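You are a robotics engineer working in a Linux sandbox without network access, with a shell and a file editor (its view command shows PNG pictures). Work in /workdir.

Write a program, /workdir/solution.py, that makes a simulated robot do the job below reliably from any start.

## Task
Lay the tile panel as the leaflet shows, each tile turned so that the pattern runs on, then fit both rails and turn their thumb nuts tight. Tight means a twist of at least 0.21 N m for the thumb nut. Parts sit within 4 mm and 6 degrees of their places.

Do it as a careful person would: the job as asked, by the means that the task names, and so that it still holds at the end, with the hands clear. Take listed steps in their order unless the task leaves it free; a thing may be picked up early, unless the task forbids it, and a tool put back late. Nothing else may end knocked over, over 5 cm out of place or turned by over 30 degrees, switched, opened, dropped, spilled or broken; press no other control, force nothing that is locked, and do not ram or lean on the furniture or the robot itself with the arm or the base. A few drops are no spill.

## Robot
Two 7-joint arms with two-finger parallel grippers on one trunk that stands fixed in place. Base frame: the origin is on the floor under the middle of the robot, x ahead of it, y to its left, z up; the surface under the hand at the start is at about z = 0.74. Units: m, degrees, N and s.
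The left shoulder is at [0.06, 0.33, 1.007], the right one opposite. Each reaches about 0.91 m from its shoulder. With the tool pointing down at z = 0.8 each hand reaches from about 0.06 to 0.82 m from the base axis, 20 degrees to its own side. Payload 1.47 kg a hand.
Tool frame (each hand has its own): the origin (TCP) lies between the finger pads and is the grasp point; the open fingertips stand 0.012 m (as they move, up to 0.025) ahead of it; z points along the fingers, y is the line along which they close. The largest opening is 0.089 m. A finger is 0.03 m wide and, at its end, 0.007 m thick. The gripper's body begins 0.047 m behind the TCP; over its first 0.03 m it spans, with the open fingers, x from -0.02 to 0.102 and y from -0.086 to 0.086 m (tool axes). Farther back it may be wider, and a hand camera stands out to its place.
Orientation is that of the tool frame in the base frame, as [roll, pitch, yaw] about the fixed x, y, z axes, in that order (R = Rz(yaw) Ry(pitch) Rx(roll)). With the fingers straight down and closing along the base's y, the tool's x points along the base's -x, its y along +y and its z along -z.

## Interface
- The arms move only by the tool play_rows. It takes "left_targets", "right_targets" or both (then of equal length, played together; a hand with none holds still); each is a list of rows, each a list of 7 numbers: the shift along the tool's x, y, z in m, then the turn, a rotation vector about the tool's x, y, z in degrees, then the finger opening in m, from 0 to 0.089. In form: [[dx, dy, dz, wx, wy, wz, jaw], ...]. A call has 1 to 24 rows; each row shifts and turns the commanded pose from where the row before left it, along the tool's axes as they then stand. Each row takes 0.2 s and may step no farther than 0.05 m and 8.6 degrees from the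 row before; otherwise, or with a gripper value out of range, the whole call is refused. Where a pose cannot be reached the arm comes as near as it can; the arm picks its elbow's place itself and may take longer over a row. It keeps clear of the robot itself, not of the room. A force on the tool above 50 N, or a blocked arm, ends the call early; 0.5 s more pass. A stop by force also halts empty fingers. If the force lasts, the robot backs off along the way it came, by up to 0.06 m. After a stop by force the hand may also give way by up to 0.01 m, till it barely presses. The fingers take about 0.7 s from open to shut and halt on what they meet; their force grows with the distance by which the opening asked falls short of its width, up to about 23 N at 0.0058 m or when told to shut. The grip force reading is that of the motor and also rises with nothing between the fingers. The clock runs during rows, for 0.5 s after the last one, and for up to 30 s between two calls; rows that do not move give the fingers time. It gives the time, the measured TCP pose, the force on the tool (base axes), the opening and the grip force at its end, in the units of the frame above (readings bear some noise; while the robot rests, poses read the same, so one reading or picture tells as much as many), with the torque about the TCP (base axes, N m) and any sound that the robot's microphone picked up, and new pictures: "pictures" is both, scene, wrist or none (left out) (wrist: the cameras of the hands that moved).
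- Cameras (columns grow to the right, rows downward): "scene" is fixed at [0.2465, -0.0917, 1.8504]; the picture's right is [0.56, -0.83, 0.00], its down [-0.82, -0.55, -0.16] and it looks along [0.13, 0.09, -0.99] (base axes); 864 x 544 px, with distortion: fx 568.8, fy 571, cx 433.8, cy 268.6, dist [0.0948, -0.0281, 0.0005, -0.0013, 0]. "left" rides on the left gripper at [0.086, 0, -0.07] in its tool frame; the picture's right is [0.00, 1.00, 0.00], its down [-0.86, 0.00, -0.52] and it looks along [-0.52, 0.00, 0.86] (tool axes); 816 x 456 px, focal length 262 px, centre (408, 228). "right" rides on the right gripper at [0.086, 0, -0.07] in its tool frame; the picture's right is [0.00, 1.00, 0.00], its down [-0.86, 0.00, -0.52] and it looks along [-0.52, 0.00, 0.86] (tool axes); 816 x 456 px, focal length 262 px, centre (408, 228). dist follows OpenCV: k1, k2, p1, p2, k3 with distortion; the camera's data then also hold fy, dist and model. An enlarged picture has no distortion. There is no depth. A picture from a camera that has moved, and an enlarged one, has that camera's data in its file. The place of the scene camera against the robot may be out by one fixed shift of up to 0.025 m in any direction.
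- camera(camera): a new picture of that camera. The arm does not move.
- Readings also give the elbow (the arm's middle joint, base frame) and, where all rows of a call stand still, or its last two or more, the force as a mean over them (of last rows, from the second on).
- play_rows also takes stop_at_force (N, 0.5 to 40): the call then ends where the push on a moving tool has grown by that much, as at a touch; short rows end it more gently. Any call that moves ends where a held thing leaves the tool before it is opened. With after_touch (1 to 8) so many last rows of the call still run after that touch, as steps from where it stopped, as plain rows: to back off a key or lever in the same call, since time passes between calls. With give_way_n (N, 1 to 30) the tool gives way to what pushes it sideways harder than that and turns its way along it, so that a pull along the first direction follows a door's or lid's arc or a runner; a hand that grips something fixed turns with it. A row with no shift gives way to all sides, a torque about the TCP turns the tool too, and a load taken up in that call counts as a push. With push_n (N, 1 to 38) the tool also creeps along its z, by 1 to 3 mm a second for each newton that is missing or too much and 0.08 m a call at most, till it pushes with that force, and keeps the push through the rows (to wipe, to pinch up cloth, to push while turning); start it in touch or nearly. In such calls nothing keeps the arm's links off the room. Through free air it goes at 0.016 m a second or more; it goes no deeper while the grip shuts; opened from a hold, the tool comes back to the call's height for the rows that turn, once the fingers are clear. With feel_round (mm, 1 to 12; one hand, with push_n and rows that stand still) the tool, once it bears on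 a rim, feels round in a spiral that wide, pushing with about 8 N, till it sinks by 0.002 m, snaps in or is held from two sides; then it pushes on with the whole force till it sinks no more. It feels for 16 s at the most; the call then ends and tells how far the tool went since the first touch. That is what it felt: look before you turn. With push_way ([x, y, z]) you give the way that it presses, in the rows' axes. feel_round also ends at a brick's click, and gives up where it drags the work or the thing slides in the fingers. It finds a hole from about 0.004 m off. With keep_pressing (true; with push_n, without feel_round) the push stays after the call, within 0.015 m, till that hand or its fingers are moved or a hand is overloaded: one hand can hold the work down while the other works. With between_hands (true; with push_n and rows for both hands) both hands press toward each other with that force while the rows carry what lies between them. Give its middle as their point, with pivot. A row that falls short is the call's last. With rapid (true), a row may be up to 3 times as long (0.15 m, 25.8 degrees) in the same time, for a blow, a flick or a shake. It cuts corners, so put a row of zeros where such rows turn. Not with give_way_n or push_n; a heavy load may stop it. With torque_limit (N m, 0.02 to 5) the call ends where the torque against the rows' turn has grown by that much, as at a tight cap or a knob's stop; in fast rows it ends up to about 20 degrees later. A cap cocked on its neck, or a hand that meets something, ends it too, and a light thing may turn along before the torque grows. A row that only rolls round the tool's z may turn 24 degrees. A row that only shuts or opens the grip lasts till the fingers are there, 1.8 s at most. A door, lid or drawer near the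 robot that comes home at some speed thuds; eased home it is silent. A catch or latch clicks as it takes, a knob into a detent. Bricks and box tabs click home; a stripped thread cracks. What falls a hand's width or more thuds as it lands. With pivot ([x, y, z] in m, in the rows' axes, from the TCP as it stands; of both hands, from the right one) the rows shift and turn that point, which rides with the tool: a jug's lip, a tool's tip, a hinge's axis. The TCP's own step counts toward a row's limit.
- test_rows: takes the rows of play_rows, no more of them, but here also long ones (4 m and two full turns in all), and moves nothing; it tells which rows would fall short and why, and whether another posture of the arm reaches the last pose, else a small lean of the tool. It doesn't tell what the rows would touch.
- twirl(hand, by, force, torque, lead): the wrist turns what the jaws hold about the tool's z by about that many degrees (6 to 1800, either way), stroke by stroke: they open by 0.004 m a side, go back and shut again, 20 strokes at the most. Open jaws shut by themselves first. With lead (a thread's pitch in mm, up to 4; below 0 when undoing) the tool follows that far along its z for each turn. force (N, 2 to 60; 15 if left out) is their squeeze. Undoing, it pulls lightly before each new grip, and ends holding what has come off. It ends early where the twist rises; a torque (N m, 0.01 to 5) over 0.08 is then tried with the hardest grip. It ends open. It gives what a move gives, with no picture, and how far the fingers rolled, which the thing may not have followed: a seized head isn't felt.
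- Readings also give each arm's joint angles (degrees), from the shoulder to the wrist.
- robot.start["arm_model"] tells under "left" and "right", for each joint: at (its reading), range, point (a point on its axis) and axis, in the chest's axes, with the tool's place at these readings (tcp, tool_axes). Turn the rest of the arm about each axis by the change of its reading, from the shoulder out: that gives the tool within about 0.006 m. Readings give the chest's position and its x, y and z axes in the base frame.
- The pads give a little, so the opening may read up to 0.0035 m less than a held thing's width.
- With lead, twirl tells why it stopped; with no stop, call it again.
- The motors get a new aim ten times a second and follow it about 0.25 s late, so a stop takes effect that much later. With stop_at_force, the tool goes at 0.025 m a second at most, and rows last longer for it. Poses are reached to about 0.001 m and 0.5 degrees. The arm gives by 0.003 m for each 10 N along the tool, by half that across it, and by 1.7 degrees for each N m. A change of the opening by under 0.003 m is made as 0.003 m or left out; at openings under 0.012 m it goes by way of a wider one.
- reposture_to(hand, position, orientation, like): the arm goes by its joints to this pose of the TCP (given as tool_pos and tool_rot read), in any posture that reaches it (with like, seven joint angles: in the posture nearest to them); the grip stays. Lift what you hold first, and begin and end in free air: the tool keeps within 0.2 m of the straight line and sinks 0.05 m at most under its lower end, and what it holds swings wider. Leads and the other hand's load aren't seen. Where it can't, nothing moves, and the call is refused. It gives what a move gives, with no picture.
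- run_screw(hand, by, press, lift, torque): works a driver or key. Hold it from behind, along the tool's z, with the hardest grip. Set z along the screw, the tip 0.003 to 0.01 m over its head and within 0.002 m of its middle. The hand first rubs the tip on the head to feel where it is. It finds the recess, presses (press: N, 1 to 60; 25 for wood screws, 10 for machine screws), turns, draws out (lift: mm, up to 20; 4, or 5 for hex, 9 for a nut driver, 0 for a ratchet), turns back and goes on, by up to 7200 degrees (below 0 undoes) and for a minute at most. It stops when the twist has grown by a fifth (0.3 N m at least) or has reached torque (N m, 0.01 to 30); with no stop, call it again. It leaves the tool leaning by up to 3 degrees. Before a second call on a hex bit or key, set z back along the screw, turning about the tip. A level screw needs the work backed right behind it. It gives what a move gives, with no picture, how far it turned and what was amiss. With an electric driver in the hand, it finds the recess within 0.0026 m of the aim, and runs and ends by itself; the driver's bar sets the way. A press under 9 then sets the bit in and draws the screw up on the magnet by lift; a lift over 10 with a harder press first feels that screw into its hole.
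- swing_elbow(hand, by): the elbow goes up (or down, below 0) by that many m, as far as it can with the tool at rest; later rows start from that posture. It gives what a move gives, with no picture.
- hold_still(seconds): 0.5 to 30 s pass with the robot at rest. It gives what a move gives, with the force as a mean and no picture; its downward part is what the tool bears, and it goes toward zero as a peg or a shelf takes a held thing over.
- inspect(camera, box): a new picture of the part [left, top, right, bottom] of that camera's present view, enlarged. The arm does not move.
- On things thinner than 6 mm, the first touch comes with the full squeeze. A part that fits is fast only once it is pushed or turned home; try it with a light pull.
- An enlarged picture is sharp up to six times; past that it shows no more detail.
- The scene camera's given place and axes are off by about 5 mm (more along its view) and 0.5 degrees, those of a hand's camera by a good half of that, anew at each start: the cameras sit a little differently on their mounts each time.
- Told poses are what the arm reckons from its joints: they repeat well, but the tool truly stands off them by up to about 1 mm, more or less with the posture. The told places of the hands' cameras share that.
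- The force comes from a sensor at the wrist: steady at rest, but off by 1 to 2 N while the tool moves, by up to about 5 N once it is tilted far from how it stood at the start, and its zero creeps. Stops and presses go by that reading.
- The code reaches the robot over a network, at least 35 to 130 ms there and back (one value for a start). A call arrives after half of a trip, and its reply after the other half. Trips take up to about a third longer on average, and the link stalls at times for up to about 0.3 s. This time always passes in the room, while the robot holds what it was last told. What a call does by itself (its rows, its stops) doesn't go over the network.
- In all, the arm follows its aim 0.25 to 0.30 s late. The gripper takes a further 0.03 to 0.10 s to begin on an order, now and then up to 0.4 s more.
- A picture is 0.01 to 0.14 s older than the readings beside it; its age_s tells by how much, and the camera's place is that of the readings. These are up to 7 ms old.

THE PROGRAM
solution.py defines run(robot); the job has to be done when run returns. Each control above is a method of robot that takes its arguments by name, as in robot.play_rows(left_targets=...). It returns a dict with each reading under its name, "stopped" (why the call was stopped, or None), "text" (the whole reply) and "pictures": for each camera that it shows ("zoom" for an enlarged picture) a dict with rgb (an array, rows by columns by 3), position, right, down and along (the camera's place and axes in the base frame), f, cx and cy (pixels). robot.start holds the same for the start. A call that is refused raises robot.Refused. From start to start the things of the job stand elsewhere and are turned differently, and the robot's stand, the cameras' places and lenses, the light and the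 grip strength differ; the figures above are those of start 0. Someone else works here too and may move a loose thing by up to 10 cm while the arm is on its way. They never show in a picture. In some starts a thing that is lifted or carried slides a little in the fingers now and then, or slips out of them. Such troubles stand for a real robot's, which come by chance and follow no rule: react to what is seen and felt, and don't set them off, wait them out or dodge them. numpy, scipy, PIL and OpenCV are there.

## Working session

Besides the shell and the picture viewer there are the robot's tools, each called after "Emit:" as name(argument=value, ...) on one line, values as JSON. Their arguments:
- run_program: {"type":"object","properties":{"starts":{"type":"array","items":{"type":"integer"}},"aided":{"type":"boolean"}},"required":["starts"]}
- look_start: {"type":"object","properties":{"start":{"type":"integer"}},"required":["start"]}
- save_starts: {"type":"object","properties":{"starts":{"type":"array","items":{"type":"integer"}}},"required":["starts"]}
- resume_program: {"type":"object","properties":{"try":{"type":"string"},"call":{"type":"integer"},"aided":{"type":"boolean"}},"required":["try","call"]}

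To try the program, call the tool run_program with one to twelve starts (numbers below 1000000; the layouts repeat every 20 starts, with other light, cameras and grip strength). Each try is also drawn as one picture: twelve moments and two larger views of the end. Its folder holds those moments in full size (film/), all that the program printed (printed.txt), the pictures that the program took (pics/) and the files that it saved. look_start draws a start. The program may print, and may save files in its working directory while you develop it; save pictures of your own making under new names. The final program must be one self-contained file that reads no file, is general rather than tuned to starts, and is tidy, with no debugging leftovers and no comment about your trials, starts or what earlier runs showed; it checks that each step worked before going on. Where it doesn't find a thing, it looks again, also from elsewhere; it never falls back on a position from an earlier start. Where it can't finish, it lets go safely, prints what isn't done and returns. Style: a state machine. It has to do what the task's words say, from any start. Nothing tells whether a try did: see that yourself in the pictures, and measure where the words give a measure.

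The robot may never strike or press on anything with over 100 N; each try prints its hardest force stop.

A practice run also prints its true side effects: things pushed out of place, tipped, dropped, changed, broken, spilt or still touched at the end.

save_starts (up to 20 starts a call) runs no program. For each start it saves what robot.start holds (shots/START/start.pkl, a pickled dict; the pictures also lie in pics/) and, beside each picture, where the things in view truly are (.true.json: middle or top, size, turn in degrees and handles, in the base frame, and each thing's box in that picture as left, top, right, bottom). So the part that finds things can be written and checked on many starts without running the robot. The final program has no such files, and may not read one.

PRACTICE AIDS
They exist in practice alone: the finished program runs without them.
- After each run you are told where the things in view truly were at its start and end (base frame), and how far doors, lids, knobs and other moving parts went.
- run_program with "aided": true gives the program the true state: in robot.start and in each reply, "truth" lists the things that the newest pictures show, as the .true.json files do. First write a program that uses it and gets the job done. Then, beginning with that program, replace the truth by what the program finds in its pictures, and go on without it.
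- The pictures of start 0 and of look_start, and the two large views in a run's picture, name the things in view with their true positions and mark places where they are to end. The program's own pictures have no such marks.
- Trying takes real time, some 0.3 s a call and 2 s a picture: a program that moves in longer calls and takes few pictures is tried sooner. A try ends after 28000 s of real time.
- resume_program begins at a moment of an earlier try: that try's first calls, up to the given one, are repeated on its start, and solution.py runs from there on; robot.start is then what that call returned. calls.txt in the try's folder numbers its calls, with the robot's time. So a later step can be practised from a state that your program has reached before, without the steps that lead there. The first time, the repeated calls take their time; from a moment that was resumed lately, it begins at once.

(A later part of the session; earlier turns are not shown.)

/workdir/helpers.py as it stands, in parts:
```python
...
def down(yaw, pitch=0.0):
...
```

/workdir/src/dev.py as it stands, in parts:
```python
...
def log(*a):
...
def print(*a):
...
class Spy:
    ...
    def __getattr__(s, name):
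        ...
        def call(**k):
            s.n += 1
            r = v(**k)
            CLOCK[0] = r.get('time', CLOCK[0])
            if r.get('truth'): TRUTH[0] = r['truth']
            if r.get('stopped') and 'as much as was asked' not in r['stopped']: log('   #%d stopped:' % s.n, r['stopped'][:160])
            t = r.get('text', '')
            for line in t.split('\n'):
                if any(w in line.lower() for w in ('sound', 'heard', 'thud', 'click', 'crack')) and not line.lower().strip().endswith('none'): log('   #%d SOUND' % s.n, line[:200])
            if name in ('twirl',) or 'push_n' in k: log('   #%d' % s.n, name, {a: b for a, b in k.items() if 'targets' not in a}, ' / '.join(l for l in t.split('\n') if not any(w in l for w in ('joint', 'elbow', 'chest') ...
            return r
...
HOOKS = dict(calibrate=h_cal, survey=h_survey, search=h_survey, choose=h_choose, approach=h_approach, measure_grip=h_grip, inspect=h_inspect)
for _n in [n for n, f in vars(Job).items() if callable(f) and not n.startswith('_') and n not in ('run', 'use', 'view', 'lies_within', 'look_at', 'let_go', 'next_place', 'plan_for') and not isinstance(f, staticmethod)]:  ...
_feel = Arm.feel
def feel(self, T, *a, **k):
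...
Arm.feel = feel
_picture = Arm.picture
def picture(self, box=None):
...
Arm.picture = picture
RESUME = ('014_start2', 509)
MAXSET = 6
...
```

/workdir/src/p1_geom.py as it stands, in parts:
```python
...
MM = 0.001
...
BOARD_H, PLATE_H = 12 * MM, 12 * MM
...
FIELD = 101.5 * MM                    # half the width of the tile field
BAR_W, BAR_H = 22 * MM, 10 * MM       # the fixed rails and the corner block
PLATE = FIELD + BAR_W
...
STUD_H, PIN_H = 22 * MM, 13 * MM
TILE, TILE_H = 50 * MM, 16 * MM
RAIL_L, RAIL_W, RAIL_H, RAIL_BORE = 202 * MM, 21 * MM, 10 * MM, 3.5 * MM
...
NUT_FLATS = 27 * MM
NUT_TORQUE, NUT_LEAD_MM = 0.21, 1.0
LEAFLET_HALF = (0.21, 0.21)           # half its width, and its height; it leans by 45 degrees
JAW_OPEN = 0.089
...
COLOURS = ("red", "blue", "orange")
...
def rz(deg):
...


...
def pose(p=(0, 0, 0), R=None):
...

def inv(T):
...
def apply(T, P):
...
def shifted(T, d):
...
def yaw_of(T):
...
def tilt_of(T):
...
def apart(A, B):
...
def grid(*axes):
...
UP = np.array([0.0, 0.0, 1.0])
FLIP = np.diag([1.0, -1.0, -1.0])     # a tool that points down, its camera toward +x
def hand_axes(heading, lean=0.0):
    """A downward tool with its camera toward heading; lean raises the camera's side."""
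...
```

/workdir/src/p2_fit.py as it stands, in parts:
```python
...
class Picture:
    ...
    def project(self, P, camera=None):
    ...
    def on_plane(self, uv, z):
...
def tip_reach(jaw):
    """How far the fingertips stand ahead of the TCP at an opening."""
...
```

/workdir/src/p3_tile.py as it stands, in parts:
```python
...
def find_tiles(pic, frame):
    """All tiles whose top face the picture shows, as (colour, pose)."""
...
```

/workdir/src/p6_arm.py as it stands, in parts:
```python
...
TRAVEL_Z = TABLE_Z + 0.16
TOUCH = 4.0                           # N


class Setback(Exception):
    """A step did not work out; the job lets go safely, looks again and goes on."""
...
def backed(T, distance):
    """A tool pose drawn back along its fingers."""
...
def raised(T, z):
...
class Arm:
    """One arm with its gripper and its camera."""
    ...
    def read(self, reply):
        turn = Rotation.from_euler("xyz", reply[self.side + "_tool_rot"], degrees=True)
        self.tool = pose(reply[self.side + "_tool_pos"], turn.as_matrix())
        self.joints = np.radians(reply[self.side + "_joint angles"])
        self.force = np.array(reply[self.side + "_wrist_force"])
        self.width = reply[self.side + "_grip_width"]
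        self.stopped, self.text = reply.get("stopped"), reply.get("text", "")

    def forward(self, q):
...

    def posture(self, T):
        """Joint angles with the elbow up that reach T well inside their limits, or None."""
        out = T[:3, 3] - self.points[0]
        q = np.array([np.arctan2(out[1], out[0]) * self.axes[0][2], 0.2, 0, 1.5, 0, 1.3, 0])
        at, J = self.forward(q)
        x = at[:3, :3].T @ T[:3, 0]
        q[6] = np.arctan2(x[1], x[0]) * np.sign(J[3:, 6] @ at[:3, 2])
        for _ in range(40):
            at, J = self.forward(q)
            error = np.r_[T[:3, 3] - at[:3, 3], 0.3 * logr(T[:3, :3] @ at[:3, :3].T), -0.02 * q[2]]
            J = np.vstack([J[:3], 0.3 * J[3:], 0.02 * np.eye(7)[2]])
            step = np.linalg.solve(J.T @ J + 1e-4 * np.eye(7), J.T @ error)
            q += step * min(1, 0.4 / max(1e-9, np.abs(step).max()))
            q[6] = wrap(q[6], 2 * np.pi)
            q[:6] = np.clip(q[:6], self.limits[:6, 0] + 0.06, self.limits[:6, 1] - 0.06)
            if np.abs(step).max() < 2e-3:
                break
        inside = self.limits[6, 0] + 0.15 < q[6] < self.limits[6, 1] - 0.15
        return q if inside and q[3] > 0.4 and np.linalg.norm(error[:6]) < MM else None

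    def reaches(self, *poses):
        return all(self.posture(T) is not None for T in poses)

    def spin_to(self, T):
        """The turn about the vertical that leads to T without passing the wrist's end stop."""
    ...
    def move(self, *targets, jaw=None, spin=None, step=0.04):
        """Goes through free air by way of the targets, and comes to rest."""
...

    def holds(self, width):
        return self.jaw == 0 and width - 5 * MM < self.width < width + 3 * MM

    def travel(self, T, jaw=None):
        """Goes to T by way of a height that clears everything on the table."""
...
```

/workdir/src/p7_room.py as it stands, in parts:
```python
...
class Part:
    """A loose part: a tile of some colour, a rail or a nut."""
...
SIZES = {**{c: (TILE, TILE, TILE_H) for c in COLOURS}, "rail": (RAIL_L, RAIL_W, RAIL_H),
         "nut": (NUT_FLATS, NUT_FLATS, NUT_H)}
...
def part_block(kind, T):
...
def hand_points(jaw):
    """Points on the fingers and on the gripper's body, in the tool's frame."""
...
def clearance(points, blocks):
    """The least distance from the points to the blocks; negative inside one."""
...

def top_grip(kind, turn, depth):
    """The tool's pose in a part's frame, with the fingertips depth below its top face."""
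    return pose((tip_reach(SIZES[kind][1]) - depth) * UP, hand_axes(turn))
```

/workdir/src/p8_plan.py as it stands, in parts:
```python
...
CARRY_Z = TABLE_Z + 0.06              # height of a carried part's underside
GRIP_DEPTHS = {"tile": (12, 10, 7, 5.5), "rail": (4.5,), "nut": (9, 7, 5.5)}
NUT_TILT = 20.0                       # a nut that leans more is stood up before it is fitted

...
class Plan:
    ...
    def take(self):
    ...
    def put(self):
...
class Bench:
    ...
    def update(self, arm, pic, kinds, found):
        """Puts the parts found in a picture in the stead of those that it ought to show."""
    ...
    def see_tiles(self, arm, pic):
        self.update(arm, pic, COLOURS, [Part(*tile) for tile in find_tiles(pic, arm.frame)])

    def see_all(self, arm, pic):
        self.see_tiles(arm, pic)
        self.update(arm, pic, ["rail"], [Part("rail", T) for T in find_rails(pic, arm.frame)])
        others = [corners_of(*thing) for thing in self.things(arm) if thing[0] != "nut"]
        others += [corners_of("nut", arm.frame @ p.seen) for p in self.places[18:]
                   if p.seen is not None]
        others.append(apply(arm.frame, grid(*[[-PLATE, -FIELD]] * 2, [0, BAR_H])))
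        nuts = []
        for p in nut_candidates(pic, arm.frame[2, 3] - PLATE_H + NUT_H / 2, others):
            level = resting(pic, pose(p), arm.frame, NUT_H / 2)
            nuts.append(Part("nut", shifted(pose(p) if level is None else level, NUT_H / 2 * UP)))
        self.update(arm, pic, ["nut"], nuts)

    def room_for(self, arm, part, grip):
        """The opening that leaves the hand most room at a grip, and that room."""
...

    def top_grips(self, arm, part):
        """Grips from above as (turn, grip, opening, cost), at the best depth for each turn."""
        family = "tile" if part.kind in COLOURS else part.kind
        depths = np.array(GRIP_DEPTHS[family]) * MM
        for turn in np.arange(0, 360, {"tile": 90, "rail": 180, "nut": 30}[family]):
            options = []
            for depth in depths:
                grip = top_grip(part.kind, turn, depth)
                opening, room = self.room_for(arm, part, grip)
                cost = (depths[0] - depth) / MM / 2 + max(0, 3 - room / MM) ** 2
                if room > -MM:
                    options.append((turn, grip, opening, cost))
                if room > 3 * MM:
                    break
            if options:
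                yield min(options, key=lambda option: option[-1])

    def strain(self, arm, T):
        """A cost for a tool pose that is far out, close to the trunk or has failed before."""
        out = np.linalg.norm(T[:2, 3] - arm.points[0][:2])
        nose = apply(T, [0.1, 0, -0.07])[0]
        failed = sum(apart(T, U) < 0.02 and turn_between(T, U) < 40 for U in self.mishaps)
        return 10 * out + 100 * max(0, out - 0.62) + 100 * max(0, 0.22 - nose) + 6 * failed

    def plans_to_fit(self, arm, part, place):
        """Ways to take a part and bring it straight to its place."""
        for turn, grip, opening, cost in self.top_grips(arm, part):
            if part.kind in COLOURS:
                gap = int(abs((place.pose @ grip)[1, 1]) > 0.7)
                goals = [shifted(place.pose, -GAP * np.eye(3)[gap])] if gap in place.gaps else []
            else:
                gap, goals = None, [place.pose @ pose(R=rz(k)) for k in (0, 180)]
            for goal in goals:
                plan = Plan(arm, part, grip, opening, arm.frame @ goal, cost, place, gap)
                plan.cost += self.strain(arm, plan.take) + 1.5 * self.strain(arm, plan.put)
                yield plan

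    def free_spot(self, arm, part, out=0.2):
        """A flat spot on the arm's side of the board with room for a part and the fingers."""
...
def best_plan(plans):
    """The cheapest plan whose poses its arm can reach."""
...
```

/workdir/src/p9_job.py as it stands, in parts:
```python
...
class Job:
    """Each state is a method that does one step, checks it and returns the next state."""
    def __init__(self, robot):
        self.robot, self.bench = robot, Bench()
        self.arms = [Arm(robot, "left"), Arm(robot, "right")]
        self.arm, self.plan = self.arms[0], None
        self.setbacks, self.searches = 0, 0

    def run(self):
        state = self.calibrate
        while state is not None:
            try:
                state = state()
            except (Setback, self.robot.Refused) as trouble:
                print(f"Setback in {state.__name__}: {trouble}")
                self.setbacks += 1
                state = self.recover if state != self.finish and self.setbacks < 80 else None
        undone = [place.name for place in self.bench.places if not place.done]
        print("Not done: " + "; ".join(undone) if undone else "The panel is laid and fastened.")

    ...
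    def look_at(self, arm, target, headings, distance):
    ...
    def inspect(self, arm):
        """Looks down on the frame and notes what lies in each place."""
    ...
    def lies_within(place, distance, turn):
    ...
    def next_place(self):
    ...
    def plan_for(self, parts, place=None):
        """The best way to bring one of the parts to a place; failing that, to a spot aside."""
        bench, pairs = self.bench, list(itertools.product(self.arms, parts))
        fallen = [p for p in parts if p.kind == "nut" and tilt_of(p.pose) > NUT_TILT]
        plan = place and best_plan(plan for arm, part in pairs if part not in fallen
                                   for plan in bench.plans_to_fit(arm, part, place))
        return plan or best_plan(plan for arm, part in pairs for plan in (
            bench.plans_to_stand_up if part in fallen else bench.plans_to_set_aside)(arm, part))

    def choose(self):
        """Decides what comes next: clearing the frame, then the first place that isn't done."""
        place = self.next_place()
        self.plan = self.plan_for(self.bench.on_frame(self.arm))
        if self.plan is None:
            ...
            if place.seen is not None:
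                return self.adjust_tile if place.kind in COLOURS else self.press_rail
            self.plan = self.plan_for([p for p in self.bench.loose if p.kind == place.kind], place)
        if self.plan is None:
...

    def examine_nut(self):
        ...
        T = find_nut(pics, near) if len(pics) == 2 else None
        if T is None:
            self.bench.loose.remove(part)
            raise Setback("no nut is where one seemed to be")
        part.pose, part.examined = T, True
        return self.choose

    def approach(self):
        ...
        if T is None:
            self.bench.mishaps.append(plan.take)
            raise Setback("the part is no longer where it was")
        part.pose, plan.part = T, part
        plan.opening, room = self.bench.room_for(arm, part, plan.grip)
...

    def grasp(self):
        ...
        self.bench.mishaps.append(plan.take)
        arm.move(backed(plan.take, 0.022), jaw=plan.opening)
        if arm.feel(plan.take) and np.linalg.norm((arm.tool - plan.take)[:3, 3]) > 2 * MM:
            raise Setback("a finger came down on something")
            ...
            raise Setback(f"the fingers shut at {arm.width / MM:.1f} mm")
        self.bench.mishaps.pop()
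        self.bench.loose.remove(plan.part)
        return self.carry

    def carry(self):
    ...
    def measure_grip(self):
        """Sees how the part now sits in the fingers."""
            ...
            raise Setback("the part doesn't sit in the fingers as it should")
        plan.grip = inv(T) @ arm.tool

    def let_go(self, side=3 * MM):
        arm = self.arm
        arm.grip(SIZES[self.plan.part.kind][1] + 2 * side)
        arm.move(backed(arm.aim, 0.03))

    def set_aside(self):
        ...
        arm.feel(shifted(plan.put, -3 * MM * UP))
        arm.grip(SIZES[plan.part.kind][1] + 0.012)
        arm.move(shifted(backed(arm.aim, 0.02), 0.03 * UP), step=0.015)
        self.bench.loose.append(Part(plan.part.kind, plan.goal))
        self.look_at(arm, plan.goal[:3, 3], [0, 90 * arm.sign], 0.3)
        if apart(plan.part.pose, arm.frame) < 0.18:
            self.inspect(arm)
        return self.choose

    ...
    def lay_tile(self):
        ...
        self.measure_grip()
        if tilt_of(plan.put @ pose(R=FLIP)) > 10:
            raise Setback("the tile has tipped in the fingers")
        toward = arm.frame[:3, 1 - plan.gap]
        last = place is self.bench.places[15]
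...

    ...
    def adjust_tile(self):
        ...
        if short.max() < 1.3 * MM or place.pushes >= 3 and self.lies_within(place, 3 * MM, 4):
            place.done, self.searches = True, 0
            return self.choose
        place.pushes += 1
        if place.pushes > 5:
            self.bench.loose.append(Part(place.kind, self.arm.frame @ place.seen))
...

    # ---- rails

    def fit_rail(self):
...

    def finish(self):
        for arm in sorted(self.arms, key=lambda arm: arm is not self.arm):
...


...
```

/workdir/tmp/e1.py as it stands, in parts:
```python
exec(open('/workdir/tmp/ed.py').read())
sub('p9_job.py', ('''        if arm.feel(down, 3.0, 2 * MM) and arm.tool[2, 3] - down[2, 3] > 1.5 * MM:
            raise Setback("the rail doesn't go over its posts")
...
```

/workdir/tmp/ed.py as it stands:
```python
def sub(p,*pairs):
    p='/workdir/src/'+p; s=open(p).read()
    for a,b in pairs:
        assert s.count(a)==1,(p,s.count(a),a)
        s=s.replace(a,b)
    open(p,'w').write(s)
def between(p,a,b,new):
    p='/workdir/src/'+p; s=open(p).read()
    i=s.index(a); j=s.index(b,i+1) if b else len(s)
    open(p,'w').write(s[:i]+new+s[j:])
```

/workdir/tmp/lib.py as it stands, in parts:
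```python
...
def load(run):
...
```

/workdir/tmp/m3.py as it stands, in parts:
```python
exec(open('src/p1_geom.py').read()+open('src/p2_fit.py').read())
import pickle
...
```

```bash
cd /workdir; cat runs/016_start2/log.txt | grep -v "#[0-9]* \(grasp\|carry\|measure\|approach\|inspect\|recover\)" | cut -c1-1000
```

```text
   0.0 plan right rail (654.1 -323.6 762.5 y90.2 t0.0) -> the right rail grip (0.0 0.0 20.9 y0.0 t0.0) open 37 cost 13.4 gap None
 805.6   seen (654.1 -324.5 762.9 y90.2 t0.3) truth-est [-49.1 200.5  14.1] open 37
 808.7    feel ok off [ 0.4  0.1 -0.3] F [ 0.3  0.1 -0.1]
 815.1 #517 fit_rail right
 815.1   in hand (-0.27 0.07 0.29 | -0.01 0.04 -0.17) w 20.8 truth-est [-25.8  36.9 -32.2]
 818.1    feel HIT off [ 0.1 -0.4 10.9] F [-0.2  0.2 -0.1]
 822.5    #521 stopped: stopped in row 2 (right hand): it sank and bears again, or is held from two sides; the commanded pose is now the measured one
 822.5    #521 play_rows {'push_n': 3, 'feel_round': 3} time: 822.5 / left_tool_pos: [0.3001, 0.55, 1.0399] / left_tool_rot: [-179.9, 0.1, -0.2] / left_wrist_force: [0.0, 0.1, 0.2] / left_mean force: [0.05, 0.09, 0.25] / left_torque: [-0.01, 0.0, 0.03] / left_grip_width: 0.0888 / left_grasp_force: 0.1 / right_tool_pos: [0.5291, -0.1618, 0.8061] / right_tool_rot: [-179.9, -0.3, 0.0] / right_wrist_force: [0.6, 0.3, 0.7] / right_mean force: [-1.03, -0.03, 1.46] / right_torque: [-0.05, 0.06, 0.01] / right_grip_width: 0.0208 / right_grasp_force: 28.4 / the right tool went since the first touch: [-0.0012, 0.0, -0.0111] / stopped in row 2 (right hand): it sank and bears again, or is held from two sides; the commanded pose is now the measured one
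 822.5    after round [-0.8 -0.2 -0.5]
 824.9 #523 press_rail right
 829.9    feel HIT off [ 0.4 -0.4  3.1] F [0.4 0.2 0.2]
 836.1    feel HIT off [0.1 0.4 3. ] F [ 0.5 -0.1  0.4]
 841.5   panel 15:0.3,-0.5,0.2 16:-0.1,-0.2,-0.1 loose 8
 841.5 plan left rail (670.0 242.1 761.7 y92.5 t0.0) -> the near rail grip (0.0 0.0 20.9 y0.0 t0.0) open 37 cost 14.0 gap None
 853.3   seen (669.4 242.0 762.1 y92.5 t0.2) truth-est [ -64.5 -214.9   14.9] open 37
 856.3    feel ok off [ 0.3  0.1 -0.2] F [0.  0.1 0.2]
 862.9 #545 fit_rail left
 862.9   in hand (0.14 -0.12 -0.39 | 0.00 0.22 0.00) w 20.8 truth-est [ 38.1  25.7 -32.9]
 866.7    feel ok off [ 0.2  0.3 -0.1] F [ 0.1  0.2 -0.1]
 869.0 #550 press_rail left
 874.0    feel HIT off [ 0.2 -0.3  2.8] F [0.4 0.1 1.1]
 880.3    feel HIT off [-0.1 -0.1  2.7] F [0.3 0.  0.6]
 886.9   panel 15:0.6,-0.4,0.4 16:0.2,-0.0,0.0 17:-0.0,-0.3,0.2 loose 6
 886.9 plan right nut (705.6 -361.9 759.5 y0.0 t0.0) -> the right nut grip (0.0 0.0 19.8 y0.0 t0.0) open 43 cost 20.6 gap None
 886.9 #562 examine_nut left
 904.3 plan left nut (559.5 360.5 770.7 y0.0 t0.0) -> the right nut grip (0.0 0.0 16.3 y0.0 t0.0) open 43 cost 24.1 gap None
 904.3 #571 examine_nut right
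 921.7 plan left nut (556.5 361.7 771.2 y0.0 t0.7) -> the right nut grip (0.0 0.0 16.3 y0.0 t0.0) open 43 cost 24.1 gap None
 929.0   seen (557.0 361.8 771.1 y-0.0 t0.7) truth-est [  -3.9 -334.7   10.4] open 43
 932.1    feel ok off [ 0.7 -0.   0. ] F [ 0.  -0.1  0.1]
 939.4 #590 start_nut left
 939.4   in hand (-0.80 -0.10 0.21 | 0.76 0.66 0.00) w 27.6 truth-est [-23.8  36.9 -37.6]
 941.0 #592 over (529.9 -161.5 825.4 y-64.0 t179.1) (529.0 -162.3 809.2 y-82.6 t179.0) [40.  51.4 10.  64.6 -7.7 64.3 49.7]
 942.8    feel HIT off [ 0.3 -0.2 11.2] F [ 0.1 -0.1 -0.6]
 954.2    #596 stopped: stopped in row 2 (left hand): it sank and bears again, or is held from two sides; the commanded pose is now the measured one
 954.2    #596 play_rows {'push_n': 3, 'feel_round': 3} time: 954.2 / left_tool_pos: [0.5281, -0.162, 0.8151] / left_tool_rot: [179.3, 0.8, -0.6] / left_wrist_force: [-1.7, 0.5, 1.1] / left_mean force: [-0.68, -0.43, 2.08] / left_torque: [-0.01, 0.02, 0.01] / left_grip_width: 0.0276 / left_grasp_force: 28.0 / right_tool_pos: [0.3001, -0.55, 1.0404] / right_tool_rot: [180.0, -0.1, -0.1] / right_wrist_force: [0.5, 0.2, -0.2] / right_mean force: [0.51, 0.18, -0.19] / right_torque: [-0.06, 0.08, 0.02] / right_grip_width: 0.0888 / right_grasp_force: 0.1 / the left tool went since the first touch: [-0.0009, 0.0003, -0.0001] / stopped in row 2 (left hand): it sank and bears again, or is held from two sides; the commanded pose is now the measured one
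 954.2 #596    after round [-0.9  0.3  5.9]
 996.0    #598 twirl {'hand': 'left', 'by': 720, 'lead': 1.0, 'torque': 0.28} time: 996.0 / left_tool_pos: [0.5274, -0.1626, 0.8131] / left_tool_rot: [-179.9, -1.2, 178.7] / left_wrist_force: [0.0, -0.2, 0.1] / left_mean force: [0.08, -0.21, 0.02] / left_torque: [0.01, 0.01, 0.02] / left_grip_width: 0.0424 / left_grasp_force: 0.0 / right_tool_pos: [0.3003, -0.55, 1.0404] / right_tool_rot: [180.0, -0.1, -0.1] / right_wrist_force: [0.7, 0.4, -0.3] / right_mean force: [0.73, 0.37, -0.27] / right_torque: [-0.09, 0.11, 0.02] / right_grip_width: 0.0888 / right_grasp_force: 0.2 / fingers rolled: 720.0 / strokes: 5
 996.0 #598    after twirl [-1.6 -0.3  3.9]
1046.5    #600 twirl {'hand': 'left', 'by': 720, 'lead': 1.0, 'torque': 0.28} time: 1046.5 / left_tool_pos: [0.5279, -0.1624, 0.8111] / left_tool_rot: [-179.6, -1.4, 178.9] / left_wrist_force: [0.0, 0.0, -0.1] / left_mean force: [0.05, -0.18, -0.15] / left_torque: [-0.02, 0.01, 0.02] / left_grip_width: 0.0392 / left_grasp_force: 0.1 / right_tool_pos: [0.3003, -0.55, 1.0404] / right_tool_rot: [180.0, -0.1, -0.1] / right_wrist_force: [0.4, 0.2, -0.2] / right_mean force: [0.4, 0.2, -0.2] / right_torque: [-0.07, 0.06, 0.02] / right_grip_width: 0.0888 / right_grasp_force: 0.0 / fingers rolled: 720.0 / strokes: 5
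1046.5 #600    after twirl [-1.1 -0.1  1.9]
1097.0    #602 twirl {'hand': 'left', 'by': 720, 'lead': 1.0, 'torque': 0.28} time: 1097.0 / left_tool_pos: [0.5284, -0.1623, 0.8095] / left_tool_rot: [-179.5, -1.3, 178.5] / left_wrist_force: [0.1, -0.1, -0.1] / left_mean force: [0.1, -0.22, -0.09] / left_torque: [-0.01, 0.02, 0.02] / left_grip_width: 0.0392 / left_grasp_force: 0.1 / right_tool_pos: [0.3003, -0.55, 1.0404] / right_tool_rot: [180.0, -0.1, -0.1] / right_wrist_force: [0.6, 0.2, 0.0] / right_mean force: [0.57, 0.14, 0.05] / right_torque: [-0.07, 0.1, 0.02] / right_grip_width: 0.0888 / right_grasp_force: 0.0 / fingers rolled: 720.0 / strokes: 5
1097.0 #602    after twirl [-0.6  0.   0.3]
1118.1    #604 stopped: the twist at the wrist rose to the torque asked for
1118.1    #604 twirl {'hand': 'left', 'by': 720, 'lead': 1.0, 'torque': 0.28} time: 1118.1 / left_tool_pos: [0.5284, -0.1625, 0.8096] / left_tool_rot: [179.0, 0.9, -36.0] / left_wrist_force: [0.3, 0.1, -0.1] / left_mean force: [0.33, -0.01, -0.18] / left_torque: [-0.02, 0.05, 0.02] / left_grip_width: 0.0392 / left_grasp_force: 0.1 / right_tool_pos: [0.3003, -0.55, 1.0404] / right_tool_rot: [180.0, -0.1, -0.1] / right_wrist_force: [0.5, 0.2, 0.1] / right_mean force: [0.6, 0.15, -0.02] / right_torque: [-0.05, 0.07, 0.02] / right_grip_width: 0.0888 / right_grasp_force: 0.1 / fingers rolled: 20.0 / strokes: 2 / stopped: the twist at the wrist rose to the torque asked for
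1118.1 #604    after twirl [-0.6 -0.2  0.4]
1118.1 !! Not done: the right nut; the near nut
1118.1 real 340 cpu 13
```

```bash
cd /workdir && cat tmp/lib.py && cat > tmp/st.py <<'EOF'
import pickle, glob, types
for f in sorted(glob.glob('/workdir/src/p[1-9]*.py')): exec(compile(open(f).read(), f, 'exec'))
np.set_printoptions(precision=1, suppress=True, linewidth=170)
def fmt(T):
    return 'None' if T is None else '(%.1f %.1f %.1f y%.1f t%.1f)' % (*(T[:3, 3] * 1e3), yaw_of(T), tilt_of(T))
def job_at(run, call=None):
    S = pickle.load(open('/workdir/runs/%s/states.pkl' % run, 'rb'))
    s = pickle.loads(S[call if call is not None else max(S)])
    j = Job(types.SimpleNamespace(start=s['start']))
    for a, v in zip(j.arms, s['arms']): a.frame, a.mount, a.gain, a.jaw, a.parked, a.aim = v
    j.arm = j.arms[s['arm']]; j.bench.leaflet = s['leaflet']
    for p, v in zip(j.bench.places, s['places']): vars(p).update({k: x for k, x in v.items() if k in ('seen', 'done', 'tries', 'pushes')})
    j.bench.loose = [Part(**v) for v in s['loose']]
    return j
EOF
cat > tmp/t9.py <<'EOF'
exec(open('/workdir/tmp/st.py').read())
j = job_at('014_start4'); place = j.next_place()
print(np.degrees(j.arms[1].limits))
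for p in j.bench.loose:
    if p.kind == place.kind:
        print(fmt(p.pose))
        for arm in j.arms:
            for pl in j.bench.plans_to_fit(arm, p, place):
                print(arm.side, round(pl.cost,1), [None if q is None else np.degrees(q).round().tolist() for q in map(arm.posture,(pl.take, raised(pl.hover, TRAVEL_Z)))], arm.reaches(pl.put), yaw_of(pl.take@pose(R=FLIP)).round())
EOF
python tmp/t9.py
```

```text
import glob, pickle, time, sys, json
for _f in sorted(glob.glob('/workdir/src/p[1-7]*.py')): exec(compile(open(_f).read(),_f,'exec'))
np.set_printoptions(precision=2, suppress=True, linewidth=170)
def load(run):
    S=pickle.load(open(glob.glob('/workdir/runs/%s*/shots.pkl'%run)[0],'rb'))
    return S,[Picture(s['pic'],pose(s['p'],s['R']),CAMERA_MOUNT.copy(),s['w']) for s in S]
def draw(pic,items,im=None):
    im=np.clip(pic.rgb,0,255).astype(np.uint8).copy() if im is None else im
    for T,E,col in items:
        for u in pic.project(apply(T,E[:,:3])): 
            if np.abs(u).max()<5000: cv2.circle(im,(int(u[0]*8),int(u[1]*8)),5,col,-1,cv2.LINE_AA,3)
    return im
def mosaic(ims,name='tmp/a.png',c=2,scale=1):
    ims=list(ims)
    while len(ims)%c: ims.append(ims[0]*0)
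    m=np.vstack([np.hstack(ims[i:i+c]) for i in range(0,len(ims),c)])[...,::-1]
    cv2.imwrite(name,cv2.resize(m,None,fx=scale,fy=scale,interpolation=cv2.INTER_AREA))
RUNS=['009_start0','008_start1']+['009_start%d'%i for i in range(2,8)]
def calibrated(r,side):
    S,P=load(r)
    idx=[i for i,s in enumerate(S) if s['side']==side]
    p=P[idx[0]]; F=find_frame(p)
    gain=white_balance(p,F)
    F[2,3]=.764
    F,ag,seat=fit_pose([P[i] for i in idx if S[i]['tag'] in('find','calib')],lambda eye:FRAME_EDGES,F,np.array([10,7,5,3,2,1.2,.8,.6])*MM,lift=1e-5,lean=0.1,mount=(5*MM,1.0))
    for i in idx: P[i].rgb=P[i].rgb*np.float32(gain); P[i].blurs={}; P[i].mount=seat
    return [S[i] for i in idx],[P[i] for i in idx],F,ag,seat
def run_pics(run):
    d=glob.glob('/workdir/runs/%s*'%run)[0]
    M=pickle.load(open(d+'/meta.pkl','rb'))
    files=[f for f in sorted(glob.glob(d+'/pics/*.png'),key=lambda f:int(f.split('/')[-1].split('_')[0])) if not f.split('/')[-1].startswith('000_')]
    assert abs(len(files)-len(M))<=1,(len(files),len(M))
    def get(n):
        i=[k for k,m in enumerate(M) if m['n']==n][0]; m=M[i]
        rgb=cv2.imread(files[i])[...,::-1]
        p=Picture(dict(rgb=rgb,f=m['f'],cx=m['c'][0],cy=m['c'][1]),m['tool'],m['mount'],m['jaw'],m['gain']); p.m=m; p.raw=rgb
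        return p
    return M,get
[[-175.  175.]
 [-116.  118.]
 [-175.  175.]
 [  -3.  181.]
 [-175.  175.]
 [ -95.  178.]
 [-175.  175.]]
(306.4 -334.7 767.9 y166.8 t23.9)
left 27.0 [[76.0, 57.0, -0.0, 65.0, -29.0, 55.0, -101.0], [78.0, 48.0, -0.0, 62.0, -25.0, 68.0, -106.0]] True 167.0
left 23.1 [[76.0, 57.0, -0.0, 65.0, -29.0, 55.0, -11.0], [78.0, 48.0, -0.0, 62.0, -25.0, 68.0, -16.0]] True -103.0
left 23.5 [[76.0, 57.0, -0.0, 65.0, -29.0, 55.0, 79.0], [78.0, 48.0, -0.0, 62.0, -25.0, 68.0, 74.0]] True -13.0
left 23.1 [None, [78.0, 48.0, -0.0, 62.0, -25.0, 68.0, 164.0]] True 77.0
right 13.7 [None, None] True 167.0
right 10.2 [None, None] True -103.0
right 10.2 [None, None] True -13.0
right 10.2 [None, None] True 77.0
(470.3 84.9 784.6 y61.1 t11.4)
(512.8 42.1 787.6 y-60.4 t13.9)
(488.6 85.3 782.9 y31.0 t10.1)
```

```bash
cd /workdir && cat >> tmp/t9.py <<'EOF'
arm=j.arms[1]; p=[p for p in j.bench.loose if p.kind==place.kind][0]
print(p.pose[:3,2], arm.points)
import inspect as I
src=open('/workdir/src/p6_arm.py').read()
a=src.index('    def posture'); b=src.index('    def reaches')
import textwrap
exec(textwrap.dedent(src[a:b]).replace('return q if inside','return np.degrees(q).round(), np.linalg.norm(error[:6])*1e3\n    return q if inside'))
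for pl in j.bench.plans_to_fit(arm,p,place):
    print(posture(arm,pl.take), posture(arm,raised(pl.hover,TRAVEL_Z)))
for x in (0.2,0.24,0.28,0.32):
    print(x, posture(arm,pose([x,-0.33,0.77],hand_axes(0))), posture(arm,pose([x,-0.33,0.9],hand_axes(0))))
EOF
python tmp/t9.py | tail -16
```

```text
(488.6 85.3 782.9 y31.0 t10.1)
[-0.4 -0.   0.9] [[ 0.1 -0.3  1. ]
 [ 0.1 -0.3  1. ]
 [ 0.1 -0.3  1.3]
 [ 0.1 -0.3  1.3]
 [ 0.4 -0.1  1.3]
 [ 0.4 -0.1  1.3]
 [ 0.5 -0.   1.2]]
(array([  -2., -113.,    0.,  178.,    1.,   76., -169.]), np.float64(250.68017243944252)) (array([  -2.,  -98.,    0.,  178.,    1.,   66., -169.]), np.float64(110.2384295502308))
(array([  -2., -113.,    0.,  178.,    1.,   76.,  101.]), np.float64(250.67918674242313)) (array([ -2., -98.,   0., 178.,   1.,  66., 101.]), np.float64(110.25887401455678))
(array([  -2., -113.,    0.,  178.,    1.,   76.,   11.]), np.float64(250.69568111600998)) (array([ -2., -98.,   0., 178.,   1.,  66.,  11.]), np.float64(110.21046381283521))
(array([  -2., -113.,    0.,  178.,    1.,   76.,  -79.]), np.float64(250.69667162773501)) (array([ -2., -98.,   0., 178.,   1.,  66., -79.]), np.float64(110.1900256376566))
0.2 (array([  -0., -113.,    0.,  178.,    0.,   99.,   -0.]), np.float64(192.14660555750382)) (array([ -0., -83.,   0., 177.,   0.,  85.,  -0.]), np.float64(0.07681495676954321))
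0.24 (array([ -0., -45.,   0., 178.,   0.,  37.,  -0.]), np.float64(122.23986105224289)) (array([ -0., -66.,   0., 173.,   0.,  73.,  -0.]), np.float64(0.006871254117277112))
0.28 (array([ -0., -23.,   0., 178.,   0.,  24.,  -0.]), np.float64(17.17007878895146)) (array([ -0., -52.,   0., 168.,   0.,  64.,  -0.]), np.float64(0.2807166982772732))
0.32 (array([ -0., -14.,   0., 171.,   0.,  22.,  -0.]), np.float64(0.0037046381515750005)) (array([ -0., -40.,   0., 162.,   0.,  57.,  -0.]), np.float64(0.016537768066817914))
```

```bash
cd /workdir && cat > tmp/e2.py <<'EOF'
exec(open('/workdir/tmp/ed.py').read())
sub('p6_arm.py',
('''        self.force = np.array(reply[self.side + "_wrist_force"])
''', '''        self.force = np.array(reply[self.side + "_wrist_force"])
        self.twist = np.dot(reply[self.side + "_torque"], self.tool[:3, 2])
'''),
('''        self.stopped, self.text = reply.get("stopped"), reply.get("text", "")
''', '''        self.stopped = reply.get("stopped")
'''),
('''        out = T[:3, 3] - self.points[0]
''', '''        if apart(backed(T, WRIST), pose(self.points[0] * [1, -1, 1])) < 0.165:
            return None
        out = T[:3, 3] - self.points[0]
'''),
('''        """Joint angles with the elbow up that reach T well inside their limits, or None."""
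''', '''        """Joint angles, elbow up, that reach T clear of the other shoulder; or else None."""
'''),
('''TOUCH = 4.0                           # N
''', '''WRIST = 0.3                           # from the TCP back to the wrist
TOUCH = 4.0                           # N
'''),
('''    def holds(self, width):
''', '''    def twirl(self, turns):
        """Turns a nut on, or off if turns is negative, till it is tight or has come off."""
        while abs(turns) > 0.1:
            part = np.clip(turns, -5, 5)
            options = dict(torque=NUT_AIM) if turns > 0 else {}
            self.read(self.robot.twirl(hand=self.side, by=float(360 * part), **options,
                                       lead=float(np.sign(turns)) * NUT_LEAD / MM))
            turns = 0 if self.stopped else turns - part
        self.aim, self.jaw = self.tool, 0 if self.width < NUT_FLATS + 3 * MM else self.width

    def holds(self, width):
'''))
sub('p1_geom.py', ('NUT_TORQUE, NUT_LEAD_MM = 0.21, 1.0\n', 'NUT_LEAD = 1 * MM\nNUT_AIM, NUT_TIGHT = 0.3, 0.25        # N m: what a nut is turned to, and has to stand afterward\n'))
between('p7_room.py', 'def top_grip(', None, '''def top_grip(kind, turn, depth, pitch=0):
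    """The tool's pose in a part's frame, with the fingertips depth below its top face."""
    return backed(pose(-depth * UP, hand_axes(turn, pitch)), tip_reach(SIZES[kind][1]))
''')
between('p8_plan.py', '    def top_grips(', '    def strain(', '''    def top_grips(self, arm, part):
        """Grips from above as (grip, opening, cost), each as deep as there is room for."""
        turns, pitches, depths = GRIPS["tile" if part.kind in COLOURS else part.kind]
        _, width, height = SIZES[part.kind]
        for turn, pitch in itertools.product(turns, pitches):
            options = []
            for depth in depths:
                grip = top_grip(part.kind, turn, depth * MM, pitch)
                if apply(grip, hand_points(width))[:, 2].min() < 2 * MM - height:
                    continue
                opening, room = self.room_for(arm, part, grip)
                cost = (depths[0] - depth + abs(pitch)) / 2 + max(0, 3 - room / MM) ** 2
                if room > -MM:
                    options.append((grip, opening, cost))
                if room > 3 * MM:
                    break
            if options:
                yield min(options, key=lambda option: option[-1])

''')
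sub('p8_plan.py',
('''GRIP_DEPTHS = {"tile": (12, 10, 7, 5.5), "rail": (4.5,), "nut": (9, 7, 5.5)}
''', '''GRIPS = {"tile": (range(0, 360, 90), (0, 12, -12, 24, -24), (12, 10, 7, 5.5)),
         "rail": ((0, 180), (0,), (4.5,)),
         "nut": (range(0, 360, 30), (0,), (9, 7, 5.5))}     # turns, pitches, depths in mm
'''),
('''        for turn, grip, opening, cost in self.top_grips(arm, part):
            if part.kind''', '''        for grip, opening, cost in self.top_grips(arm, part):
            if part.kind'''),
('''        for turn, grip, opening, cost in self.top_grips(arm, part):
            for yaw''', '''        for grip, opening, cost in self.top_grips(arm, part):
            for yaw'''),
('''        return 10 * out + 100 * max(0, out - 0.62) + 100 * max(0, 0.22 - nose) + 6 * failed
''', '''        return 10 * out + 100 * max(0, out - 0.62) + 100 * max(0, 0.22 - nose) + 5 * failed
'''),
('''        self.update(arm, pic, COLOURS, [Part(*tile) for tile in find_tiles(pic, arm.frame)])
''', '''        """Notes the loose tiles; laid ones look like further tiles where the pattern runs on."""
        laid = [part_block(p.kind, arm.frame @ p.seen) for p in self.places[:16]
                if p.seen is not None]

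        def loose(colour, T):
            middle, sun = apply(T, [[0, 0, -TILE_H / 2], [-TILE / 2, -TILE / 2, 0]])
            sun = pic.on_plane(pic.project(sun), arm.frame[2, 3] + TILE_H)
            return not laid or clearance(middle[None], laid) > 4 * MM and not (
                colour == "orange" and self.places[5].done and apart(pose(sun), arm.frame) < 3 * MM)

        tiles = [Part(*tile) for tile in find_tiles(pic, arm.frame) if loose(*tile)]
        self.update(arm, pic, COLOURS, tiles)
'''),
('''        others.append(apply(arm.frame, grid(*[[-PLATE, -FIELD]] * 2, [0, BAR_H])))
''', '''        bar, whole, corner = [FIELD, PLATE], [-PLATE, PLATE], [-PLATE, -FIELD]
        others += [apply(arm.frame, grid(x, y, [-PLATE_H, BAR_H]))
                   for x, y in ((bar, whole), (whole, bar), (corner, corner))]
'''))
sub('p9_job.py',
('''        self.arm, self.plan = self.arms[0], None
''', '''        self.arm, self.plan, self.held = self.arms[0], None, None
'''),
('''            except (Setback, self.robot.Refused) as trouble:''', '''            except (Setback, self.robot.Refused, ValueError, cv2.error) as trouble:'''),
('''        plan = place and best_plan(plan for arm, part in pairs if part not in fallen
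                                   for plan in bench.plans_to_fit(arm, part, place))
        return plan or best_plan(plan for arm, part in pairs for plan in (
            bench.plans_to_stand_up if part in fallen else bench.plans_to_set_aside)(arm, part))
''', '''        plan = place and best_plan(plan for arm, part in pairs if part not in fallen
                                   for plan in bench.plans_to_fit(arm, part, place))
        if plan is not None and plan.cost < 40:
            return plan
        return best_plan(plan for arm, part in pairs for plan in (
            bench.plans_to_stand_up if part in fallen else bench.plans_to_set_aside)(arm, part)
        ) or plan
'''),
('''                return self.adjust_tile if place.kind in COLOURS else self.press_rail
''', '''                return {"rail": self.press_rail, "nut": self.check_nut}.get(place.kind,
                                                                            self.adjust_tile)
'''),
('''        if T is None:
            self.bench.mishaps.append(plan.take)
            raise Setback("the part is no longer where it was")
''', '''        if T is None:
            raise Setback("the part is no longer where it was")
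'''),
('''        self.bench.mishaps.append(plan.take)
        arm.move(backed(plan.take, 0.022), jaw=plan.opening)
''', '''        arm.move(backed(plan.take, 0.022), jaw=plan.opening)
'''),
('''        self.bench.mishaps.pop()
        self.bench.loose.remove(plan.part)
''', '''        self.bench.loose.remove(plan.part)
        self.held = plan.part
'''),
('''        plan.grip = inv(T) @ arm.tool

    def let_go(self, side=3 * MM):
        arm = self.arm
        arm.grip(SIZES[self.plan.part.kind][1] + 2 * side)
        arm.move(backed(arm.aim, 0.03))
''', '''        tipped = tilt_of(inv(T) @ arm.tool @ inv(plan.grip))
        plan.grip = inv(T) @ arm.tool
        if tipped > 10 or not arm.reaches(plan.put):
            raise Setback("the part has tipped in the fingers")

    def let_go(self, side=3 * MM):
        arm = self.arm
        arm.grip(arm.width + 2 * side)
        self.held = None
        arm.move(shifted(backed(arm.aim, 0.015), 0.015 * UP), step=0.015)

    def succeed(self, place):
        place.done, self.searches, self.bench.mishaps = True, 0, []
        return self.choose
'''),
('''        arm.grip(SIZES[plan.part.kind][1] + 0.012)
        arm.move(shifted(backed(arm.aim, 0.02), 0.03 * UP), step=0.015)
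        self.bench.loose.append(Part(plan.part.kind, plan.goal))
''', '''        self.bench.loose.append(Part(plan.part.kind, plan.goal))
        self.let_go(6 * MM)
        self.bench.mishaps = []
'''),
('''        if tilt_of(plan.put @ pose(R=FLIP)) > 10:
            raise Setback("the tile has tipped in the fingers")
''', ''),
('''            place.done, self.searches = True, 0
            return self.choose
        place.pushes += 1
''', '''            return self.succeed(place)
        place.pushes += 1
'''))
between('p9_job.py', '    # ---- rails\n', '    def finish(', '''    # ---- rails and nuts

    def lower_over_stud(self, tip, down):
        """Lowers the held part from the stud's tip, and feels round if it comes to bear on it."""
        arm, over = self.arm, shifted(tip, 4 * MM * UP)
        arm.move(pose([*over[:2, 3], arm.aim[2, 3]], over[:3, :3]), over)
        if arm.feel(down, 3.0, 2 * MM) and arm.tool[2, 3] > tip[2, 3] - 4 * MM:
            arm.play([arm.aim] * 2, push_n=3, feel_round=3)
        if arm.tool[2, 3] > tip[2, 3] - 4 * MM:
            raise Setback("the part doesn't go over its stud")
        self.plan.place.tries += 1
        self.plan.place.seen, self.plan.place.pushes = inv(arm.frame) @ self.plan.goal, 0

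    def press_on(self, T, headings):
        """Presses lightly with the shut fingers on a face that belongs at T; gives its height."""
        arm = self.arm
        tops = [T @ pose(tip_reach(0) * UP, hand_axes(heading)) for heading in headings]
        top = min((top for top in tops if arm.reaches(top)), key=lambda top: abs(arm.spin_to(top)))
        above = shifted(top, 0.025 * UP)
        if apart(arm.aim, above) > 0.11 or arm.aim[2, 3] > TRAVEL_Z:
            arm.travel(above, 0)
        else:
            arm.move(raised(arm.aim, above[2, 3]))
            arm.move(above, jaw=0, spin=arm.spin_to(above))
            arm.grip(0)
        arm.feel(shifted(top, -4 * MM * UP), 6.0)
        height = arm.tool[2, 3] - top[2, 3]
        arm.move(above)
        return height

    def fit_rail(self):
        """Brings the rail down over its posts as far as the fingers clear the tiles."""
        plan, arm = self.plan, self.arm
        self.measure_grip()
        lowest = apply(plan.put, hand_points(RAIL_W))[:, 2].min() - arm.frame[2, 3]
        self.lower_over_stud(shifted(plan.put, STUD_H * UP),
                             shifted(plan.put, (TILE_H + 0.7 * MM - lowest) * UP))
        self.let_go()
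        return self.press_rail

    def press_rail(self):
        """Presses the rail down on both sides of the stud and checks that it lies flat."""
        arm, place = self.arm, self.next_place()
        heights = [self.press_on(arm.frame @ place.pose @ pose([along, 0, 0]), (0, 180))
                   for along in (0.05, -0.05)]
        self.inspect(arm)
        if max(np.abs(heights)) < 1.5 * MM and self.lies_within(place, 2.5 * MM, 2):
            return self.succeed(place)
        place.seen = None
        raise Setback("the rail does not lie flat on its posts")

    def start_nut(self):
        """Sets the nut on its stud and turns it down."""
        plan, arm = self.plan, self.arm
        self.measure_grip()
        if np.linalg.norm(inv(plan.grip)[:2, 3]) > 2.5 * MM or tilt_of(plan.put @ pose(R=FLIP)) > 5:
            raise Setback("the nut sits askew in the fingers")
        self.lower_over_stud(shifted(plan.put, (STUD_H - RAIL_H) * UP), plan.put)
        self.held = None
        arm.twirl((arm.tool[2, 3] - plan.put[2, 3] + 1.5 * MM) / NUT_LEAD)
        return self.check_nut

    def nut_twist(self):
        """Grips the nut and leans on it a little at a time; gives the twist that it stood."""
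        arm, twists = self.arm, []
        arm.grip(0)
        free = arm.twist
        while len(twists) < 25 and max(twists, default=0) < NUT_TIGHT:
            arm.play([arm.aim @ pose(R=rz(1.5))])
            twists.append(free - arm.twist)
        return max(twists)

    def check_nut(self):
        """Feels the nut's height and tries its twist; turns it on or takes it off if they fail."""
        arm, place = self.arm, self.next_place()
        seated = arm.frame @ place.pose
        height = self.press_on(seated, range(0, 360, 30))
        if height < -3 * MM:
            place.seen = None
            raise Setback("the nut is not on its stud")
        arm.grip(NUT_FLATS + 0.012)
        grip = seated[:3, 3] + (tip_reach(NUT_FLATS) + height - 9 * MM) * UP
        arm.feel(pose(grip, arm.aim[:3, :3]))
        if height < 1.3 * MM and self.nut_twist() >= NUT_TIGHT:
            self.let_go(6 * MM)
            return self.succeed(place)
        place.pushes += 1
        if place.pushes < 3:
            arm.twirl((max(height, 0) + 1.5 * MM) / NUT_LEAD)
            return self.check_nut
        arm.twirl(-(STUD_H - RAIL_H - height) / NUT_LEAD)
        arm.grip(0)
        place.seen, self.held = None, Part("nut", seated)
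        raise Setback("the nut does not run down its thread")

    # ---- setbacks and the end

    def recover(self):
        """Puts down what the hand may hold, then looks at everything again."""
        arm = self.arm
        arm.aim = arm.tool
        if self.plan is not None:
            self.bench.mishaps += [self.plan.take, self.plan.put]
        self.plan = None
        if self.held is not None and arm.jaw == 0 and arm.width > 0.012:
            arm.move(raised(arm.aim, CARRY_Z + 0.04), step=0.015)
            spot = self.bench.free_spot(arm, self.held)
            heading = 0 if self.held.kind == "rail" else 90 * arm.sign
            above = pose([*spot[:2], arm.aim[2, 3]], hand_axes(heading))
            arm.move(above, spin=arm.spin_to(above), step=0.03)
            arm.feel(pose(spot + 0.02 * UP, above[:3, :3]))
        self.held = None
        if arm.jaw == 0 and arm.width > 5 * MM:
            arm.grip(min(JAW_OPEN, arm.width + 0.012))
        arm.move(raised(backed(arm.aim, 0.02), TRAVEL_Z), step=0.02)
        if any(other.frame is None for other in self.arms):
            return self.calibrate
        here = arm.tool[:3, 3]
        if np.abs(apply(inv(arm.frame), here)[1]) > PLATE:
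            self.look_at(arm, [*here[:2], arm.frame[2, 3]], [90 * arm.sign, 0], 0.4)
        if np.abs(apply(inv(arm.frame), here)[1]) < PLATE + 0.1:
            self.inspect(arm)
        return self.choose if self.setbacks < 60 else self.finish

''')
sub('dev.py', ("RESUME = ('014_start2', 509)", "RESUME = ('016_start2', 562)"),
 ("'next_place', 'plan_for')", "'next_place', 'plan_for', 'succeed', 'lower_over_stud', 'press_on')"),
 ("if not any(w in l for w in ('joint', 'elbow', 'chest')))[:900])", "if not l.startswith(('time', 'stopped', 'chest', 'left_', 'right_')))[:300], [r.get(a + '_tool_pos') for a in ('left', 'right') if k.get('hand') == a or a + '_targets' in k])"),
 ("_picture = Arm.picture", '''_tw = Job.nut_twist
def nut_twist(self):
    arm = self.arm; _play = arm.play; seen = []
    def play(*a, **k):
        r = _play(*a, **k); seen.append(round(arm.twist, 3)); return r
    arm.play = play
    t = _tw(self)
    log('   twist', t, seen)
    if EXTRA and self.next_place() is self.bench.places[19]:
        seen.clear()
        for k in range(40): arm.play([arm.aim @ pose(R=rz(2))])
        log('   extra', seen)
    del arm.play
    return t
Job.nut_twist = nut_twist
EXTRA = True
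_picture = Arm.picture'''))
EOF
python tmp/e2.py && ./build.sh && cat > tmp/t9.py <<'EOF'
exec(open('/workdir/tmp/st.py').read())
import time
j = job_at('014_start4'); place = j.next_place()
j.bench.loose=[p for p in j.bench.loose if p.pose[2,3]<0.78]
t=time.time(); j.choose(); p=j.plan; print(time.time()-t, p.arm.side, fmt(p.part.pose), fmt(p.take@pose(R=FLIP)), p.cost, p.place)
j = job_at('014_start4', 70+0) if 0 else None
S=pickle.load(open('/workdir/runs/014_start4/states.pkl','rb')); k=sorted(S)[1]
j = job_at('014_start4', k); t=time.time(); j.choose(); p=j.plan; print(time.time()-t, p.arm.side, fmt(p.part.pose), fmt(p.take@pose(R=FLIP)), p.cost)
EOF
python tmp/t9.py; grep "plan " runs/014_start3/log.txt | cut -c1-150 | awk '$NF!="" {print}' | grep -v "t0.0) ->"
```

```text
1887 solution.py
0.5397982597351074 right (306.4 -334.7 767.9 y166.8 t23.9) (302.7 -325.5 781.6 y71.8 t29.2) 24.775976564322754 Place(name='the orange tile in row 3, column 3', kind='orange', pose=array([[-1.,  0.,  0., -0.],
       [-0., -1., -0., -0.],
       [-0.,  0.,  1.,  0.],
       [ 0.,  0.,  0.,  1.]]), gaps=(0, 1), seen=None, done=False, tries=0, pushes=0)
4.110581159591675 left (370.8 215.9 767.9 y85.3 t0.0) (370.8 215.9 779.0 y85.3 t0.0) 11.786348436187868
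 261.1 plan left blue (342.3 555.0 761.6 y57.5 t15.4) -> the blue tile in row 2, column 1 grip (0.0 0.0 11.1 y0.0 t0.0) open 66 cost 9.7 gap 0
 330.8 plan right orange (298.1 -337.3 763.2 y105.2 t16.0) -> the orange tile in row 2, column 3 grip (0.0 0.0 11.1 y-90.0 t0.0) open 66 cost 10.7 gap
 492.5 plan right orange (394.4 -331.9 764.4 y-68.0 t17.9) -> the orange tile in row 3, column 3 grip (0.0 0.0 11.1 y0.0 t0.0) open 66 cost 11.1 gap 1
 769.3 plan right red (623.4 -211.5 760.1 y165.8 t15.2) -> the red tile in row 4, column 4 grip (0.0 0.0 11.1 y0.0 t0.0) open 66 cost 12.5 gap 1
 942.4 plan right nut (470.0 -307.7 770.6 y-0.0 t0.3) -> the right nut grip (0.0 0.0 16.3 y0.0 t0.0) open 43 cost 11.4 gap None
```

Emit:
resume_program(try="016_start2", call=562, aided=true)

```text
start 2: the program ran to its end; ended at 1471 s after 239 calls; force stops 0; side effects: none; picture: runs/017_start2/film.png
truly, at the start (base frame, m): little red tile middle [0.361, 0.384, 0.756], turned -31.0 degrees; little blue tile middle [0.488, 0.233, 0.76], turned -178.0 degrees; little blue tile middle [0.37, 0.13, 0.76], turned -144.0 degrees; little red tile middle [0.376, -0.24, 0.76], turned -98.0 degrees; little blue tile middle [0.419, -0.341, 0.76], turned 11.0 degrees; little orange tile middle [0.406, -0.421, 0.76], turned -91.0 degrees; little orange tile middle [0.488, 0.145, 0.76], turned -92.0 degrees; little blue tile middle [0.488, -0.333, 0.76], turned 88.0 degrees; little blue tile middle [0.566, 0.126, 0.76], turned -146.0 degrees; little orange tile middle [0.57, -0.333, 0.76], turned 88.0 degrees; little orange tile middle [0.57, -0.245, 0.76], turned 178.0 degrees; little blue tile middle [0.574, 0.305, 0.76], turned 10.0 degrees; little red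 tile middle [0.367, 0.284, 0.76], turned 142.0 degrees; little blue tile middle [0.488, 0.397, 0.748], turned -176.0 degrees; little blue tile middle [0.488, -0.245, 0.76], turned -90.0 degrees; little red tile middle [0.558, -0.44, 0.76], turned -51.0 degrees
truly, at the end (base frame, m): little red tile middle [0.453, 0.026, 0.772], turned -1.0 degrees; little blue tile middle [0.504, -0.125, 0.772], turned 180.0 degrees; little blue tile middle [0.553, 0.027, 0.772], turned 0.0 degrees; little red tile middle [0.605, -0.124, 0.772], turned 180.0 degrees; little blue tile middle [0.605, -0.023, 0.772], turned -90.0 degrees; little orange tile middle [0.554, -0.023, 0.772], turned -90.0 degrees; little orange tile middle [0.504, -0.024, 0.772], turned 0.0 degrees; little blue tile middle [0.605, -0.073, 0.772], turned -90.0 degrees; little blue tile middle [0.453, -0.024, 0.772], turned 90.0 degrees; little orange tile middle [0.555, -0.074, 0.772], turned -180.0 degrees; little orange tile middle [0.504, -0.074, 0.772], turned 90.0 degrees; little blue tile middle [0.454, -0.074, 0.772], turned 90.0 degrees; little red tile middle [0.605, 0.027, 0.772], turned -90.0 degrees; little blue tile middle [0.503, 0.027, 0.772], turned 0.0 degrees; little blue tile middle [0.555, -0.124, 0.772], turned 180.0 degrees; little red tile middle [0.454, -0.125, 0.772], turned 90.0 degrees
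1471 Not done: the near nut
```

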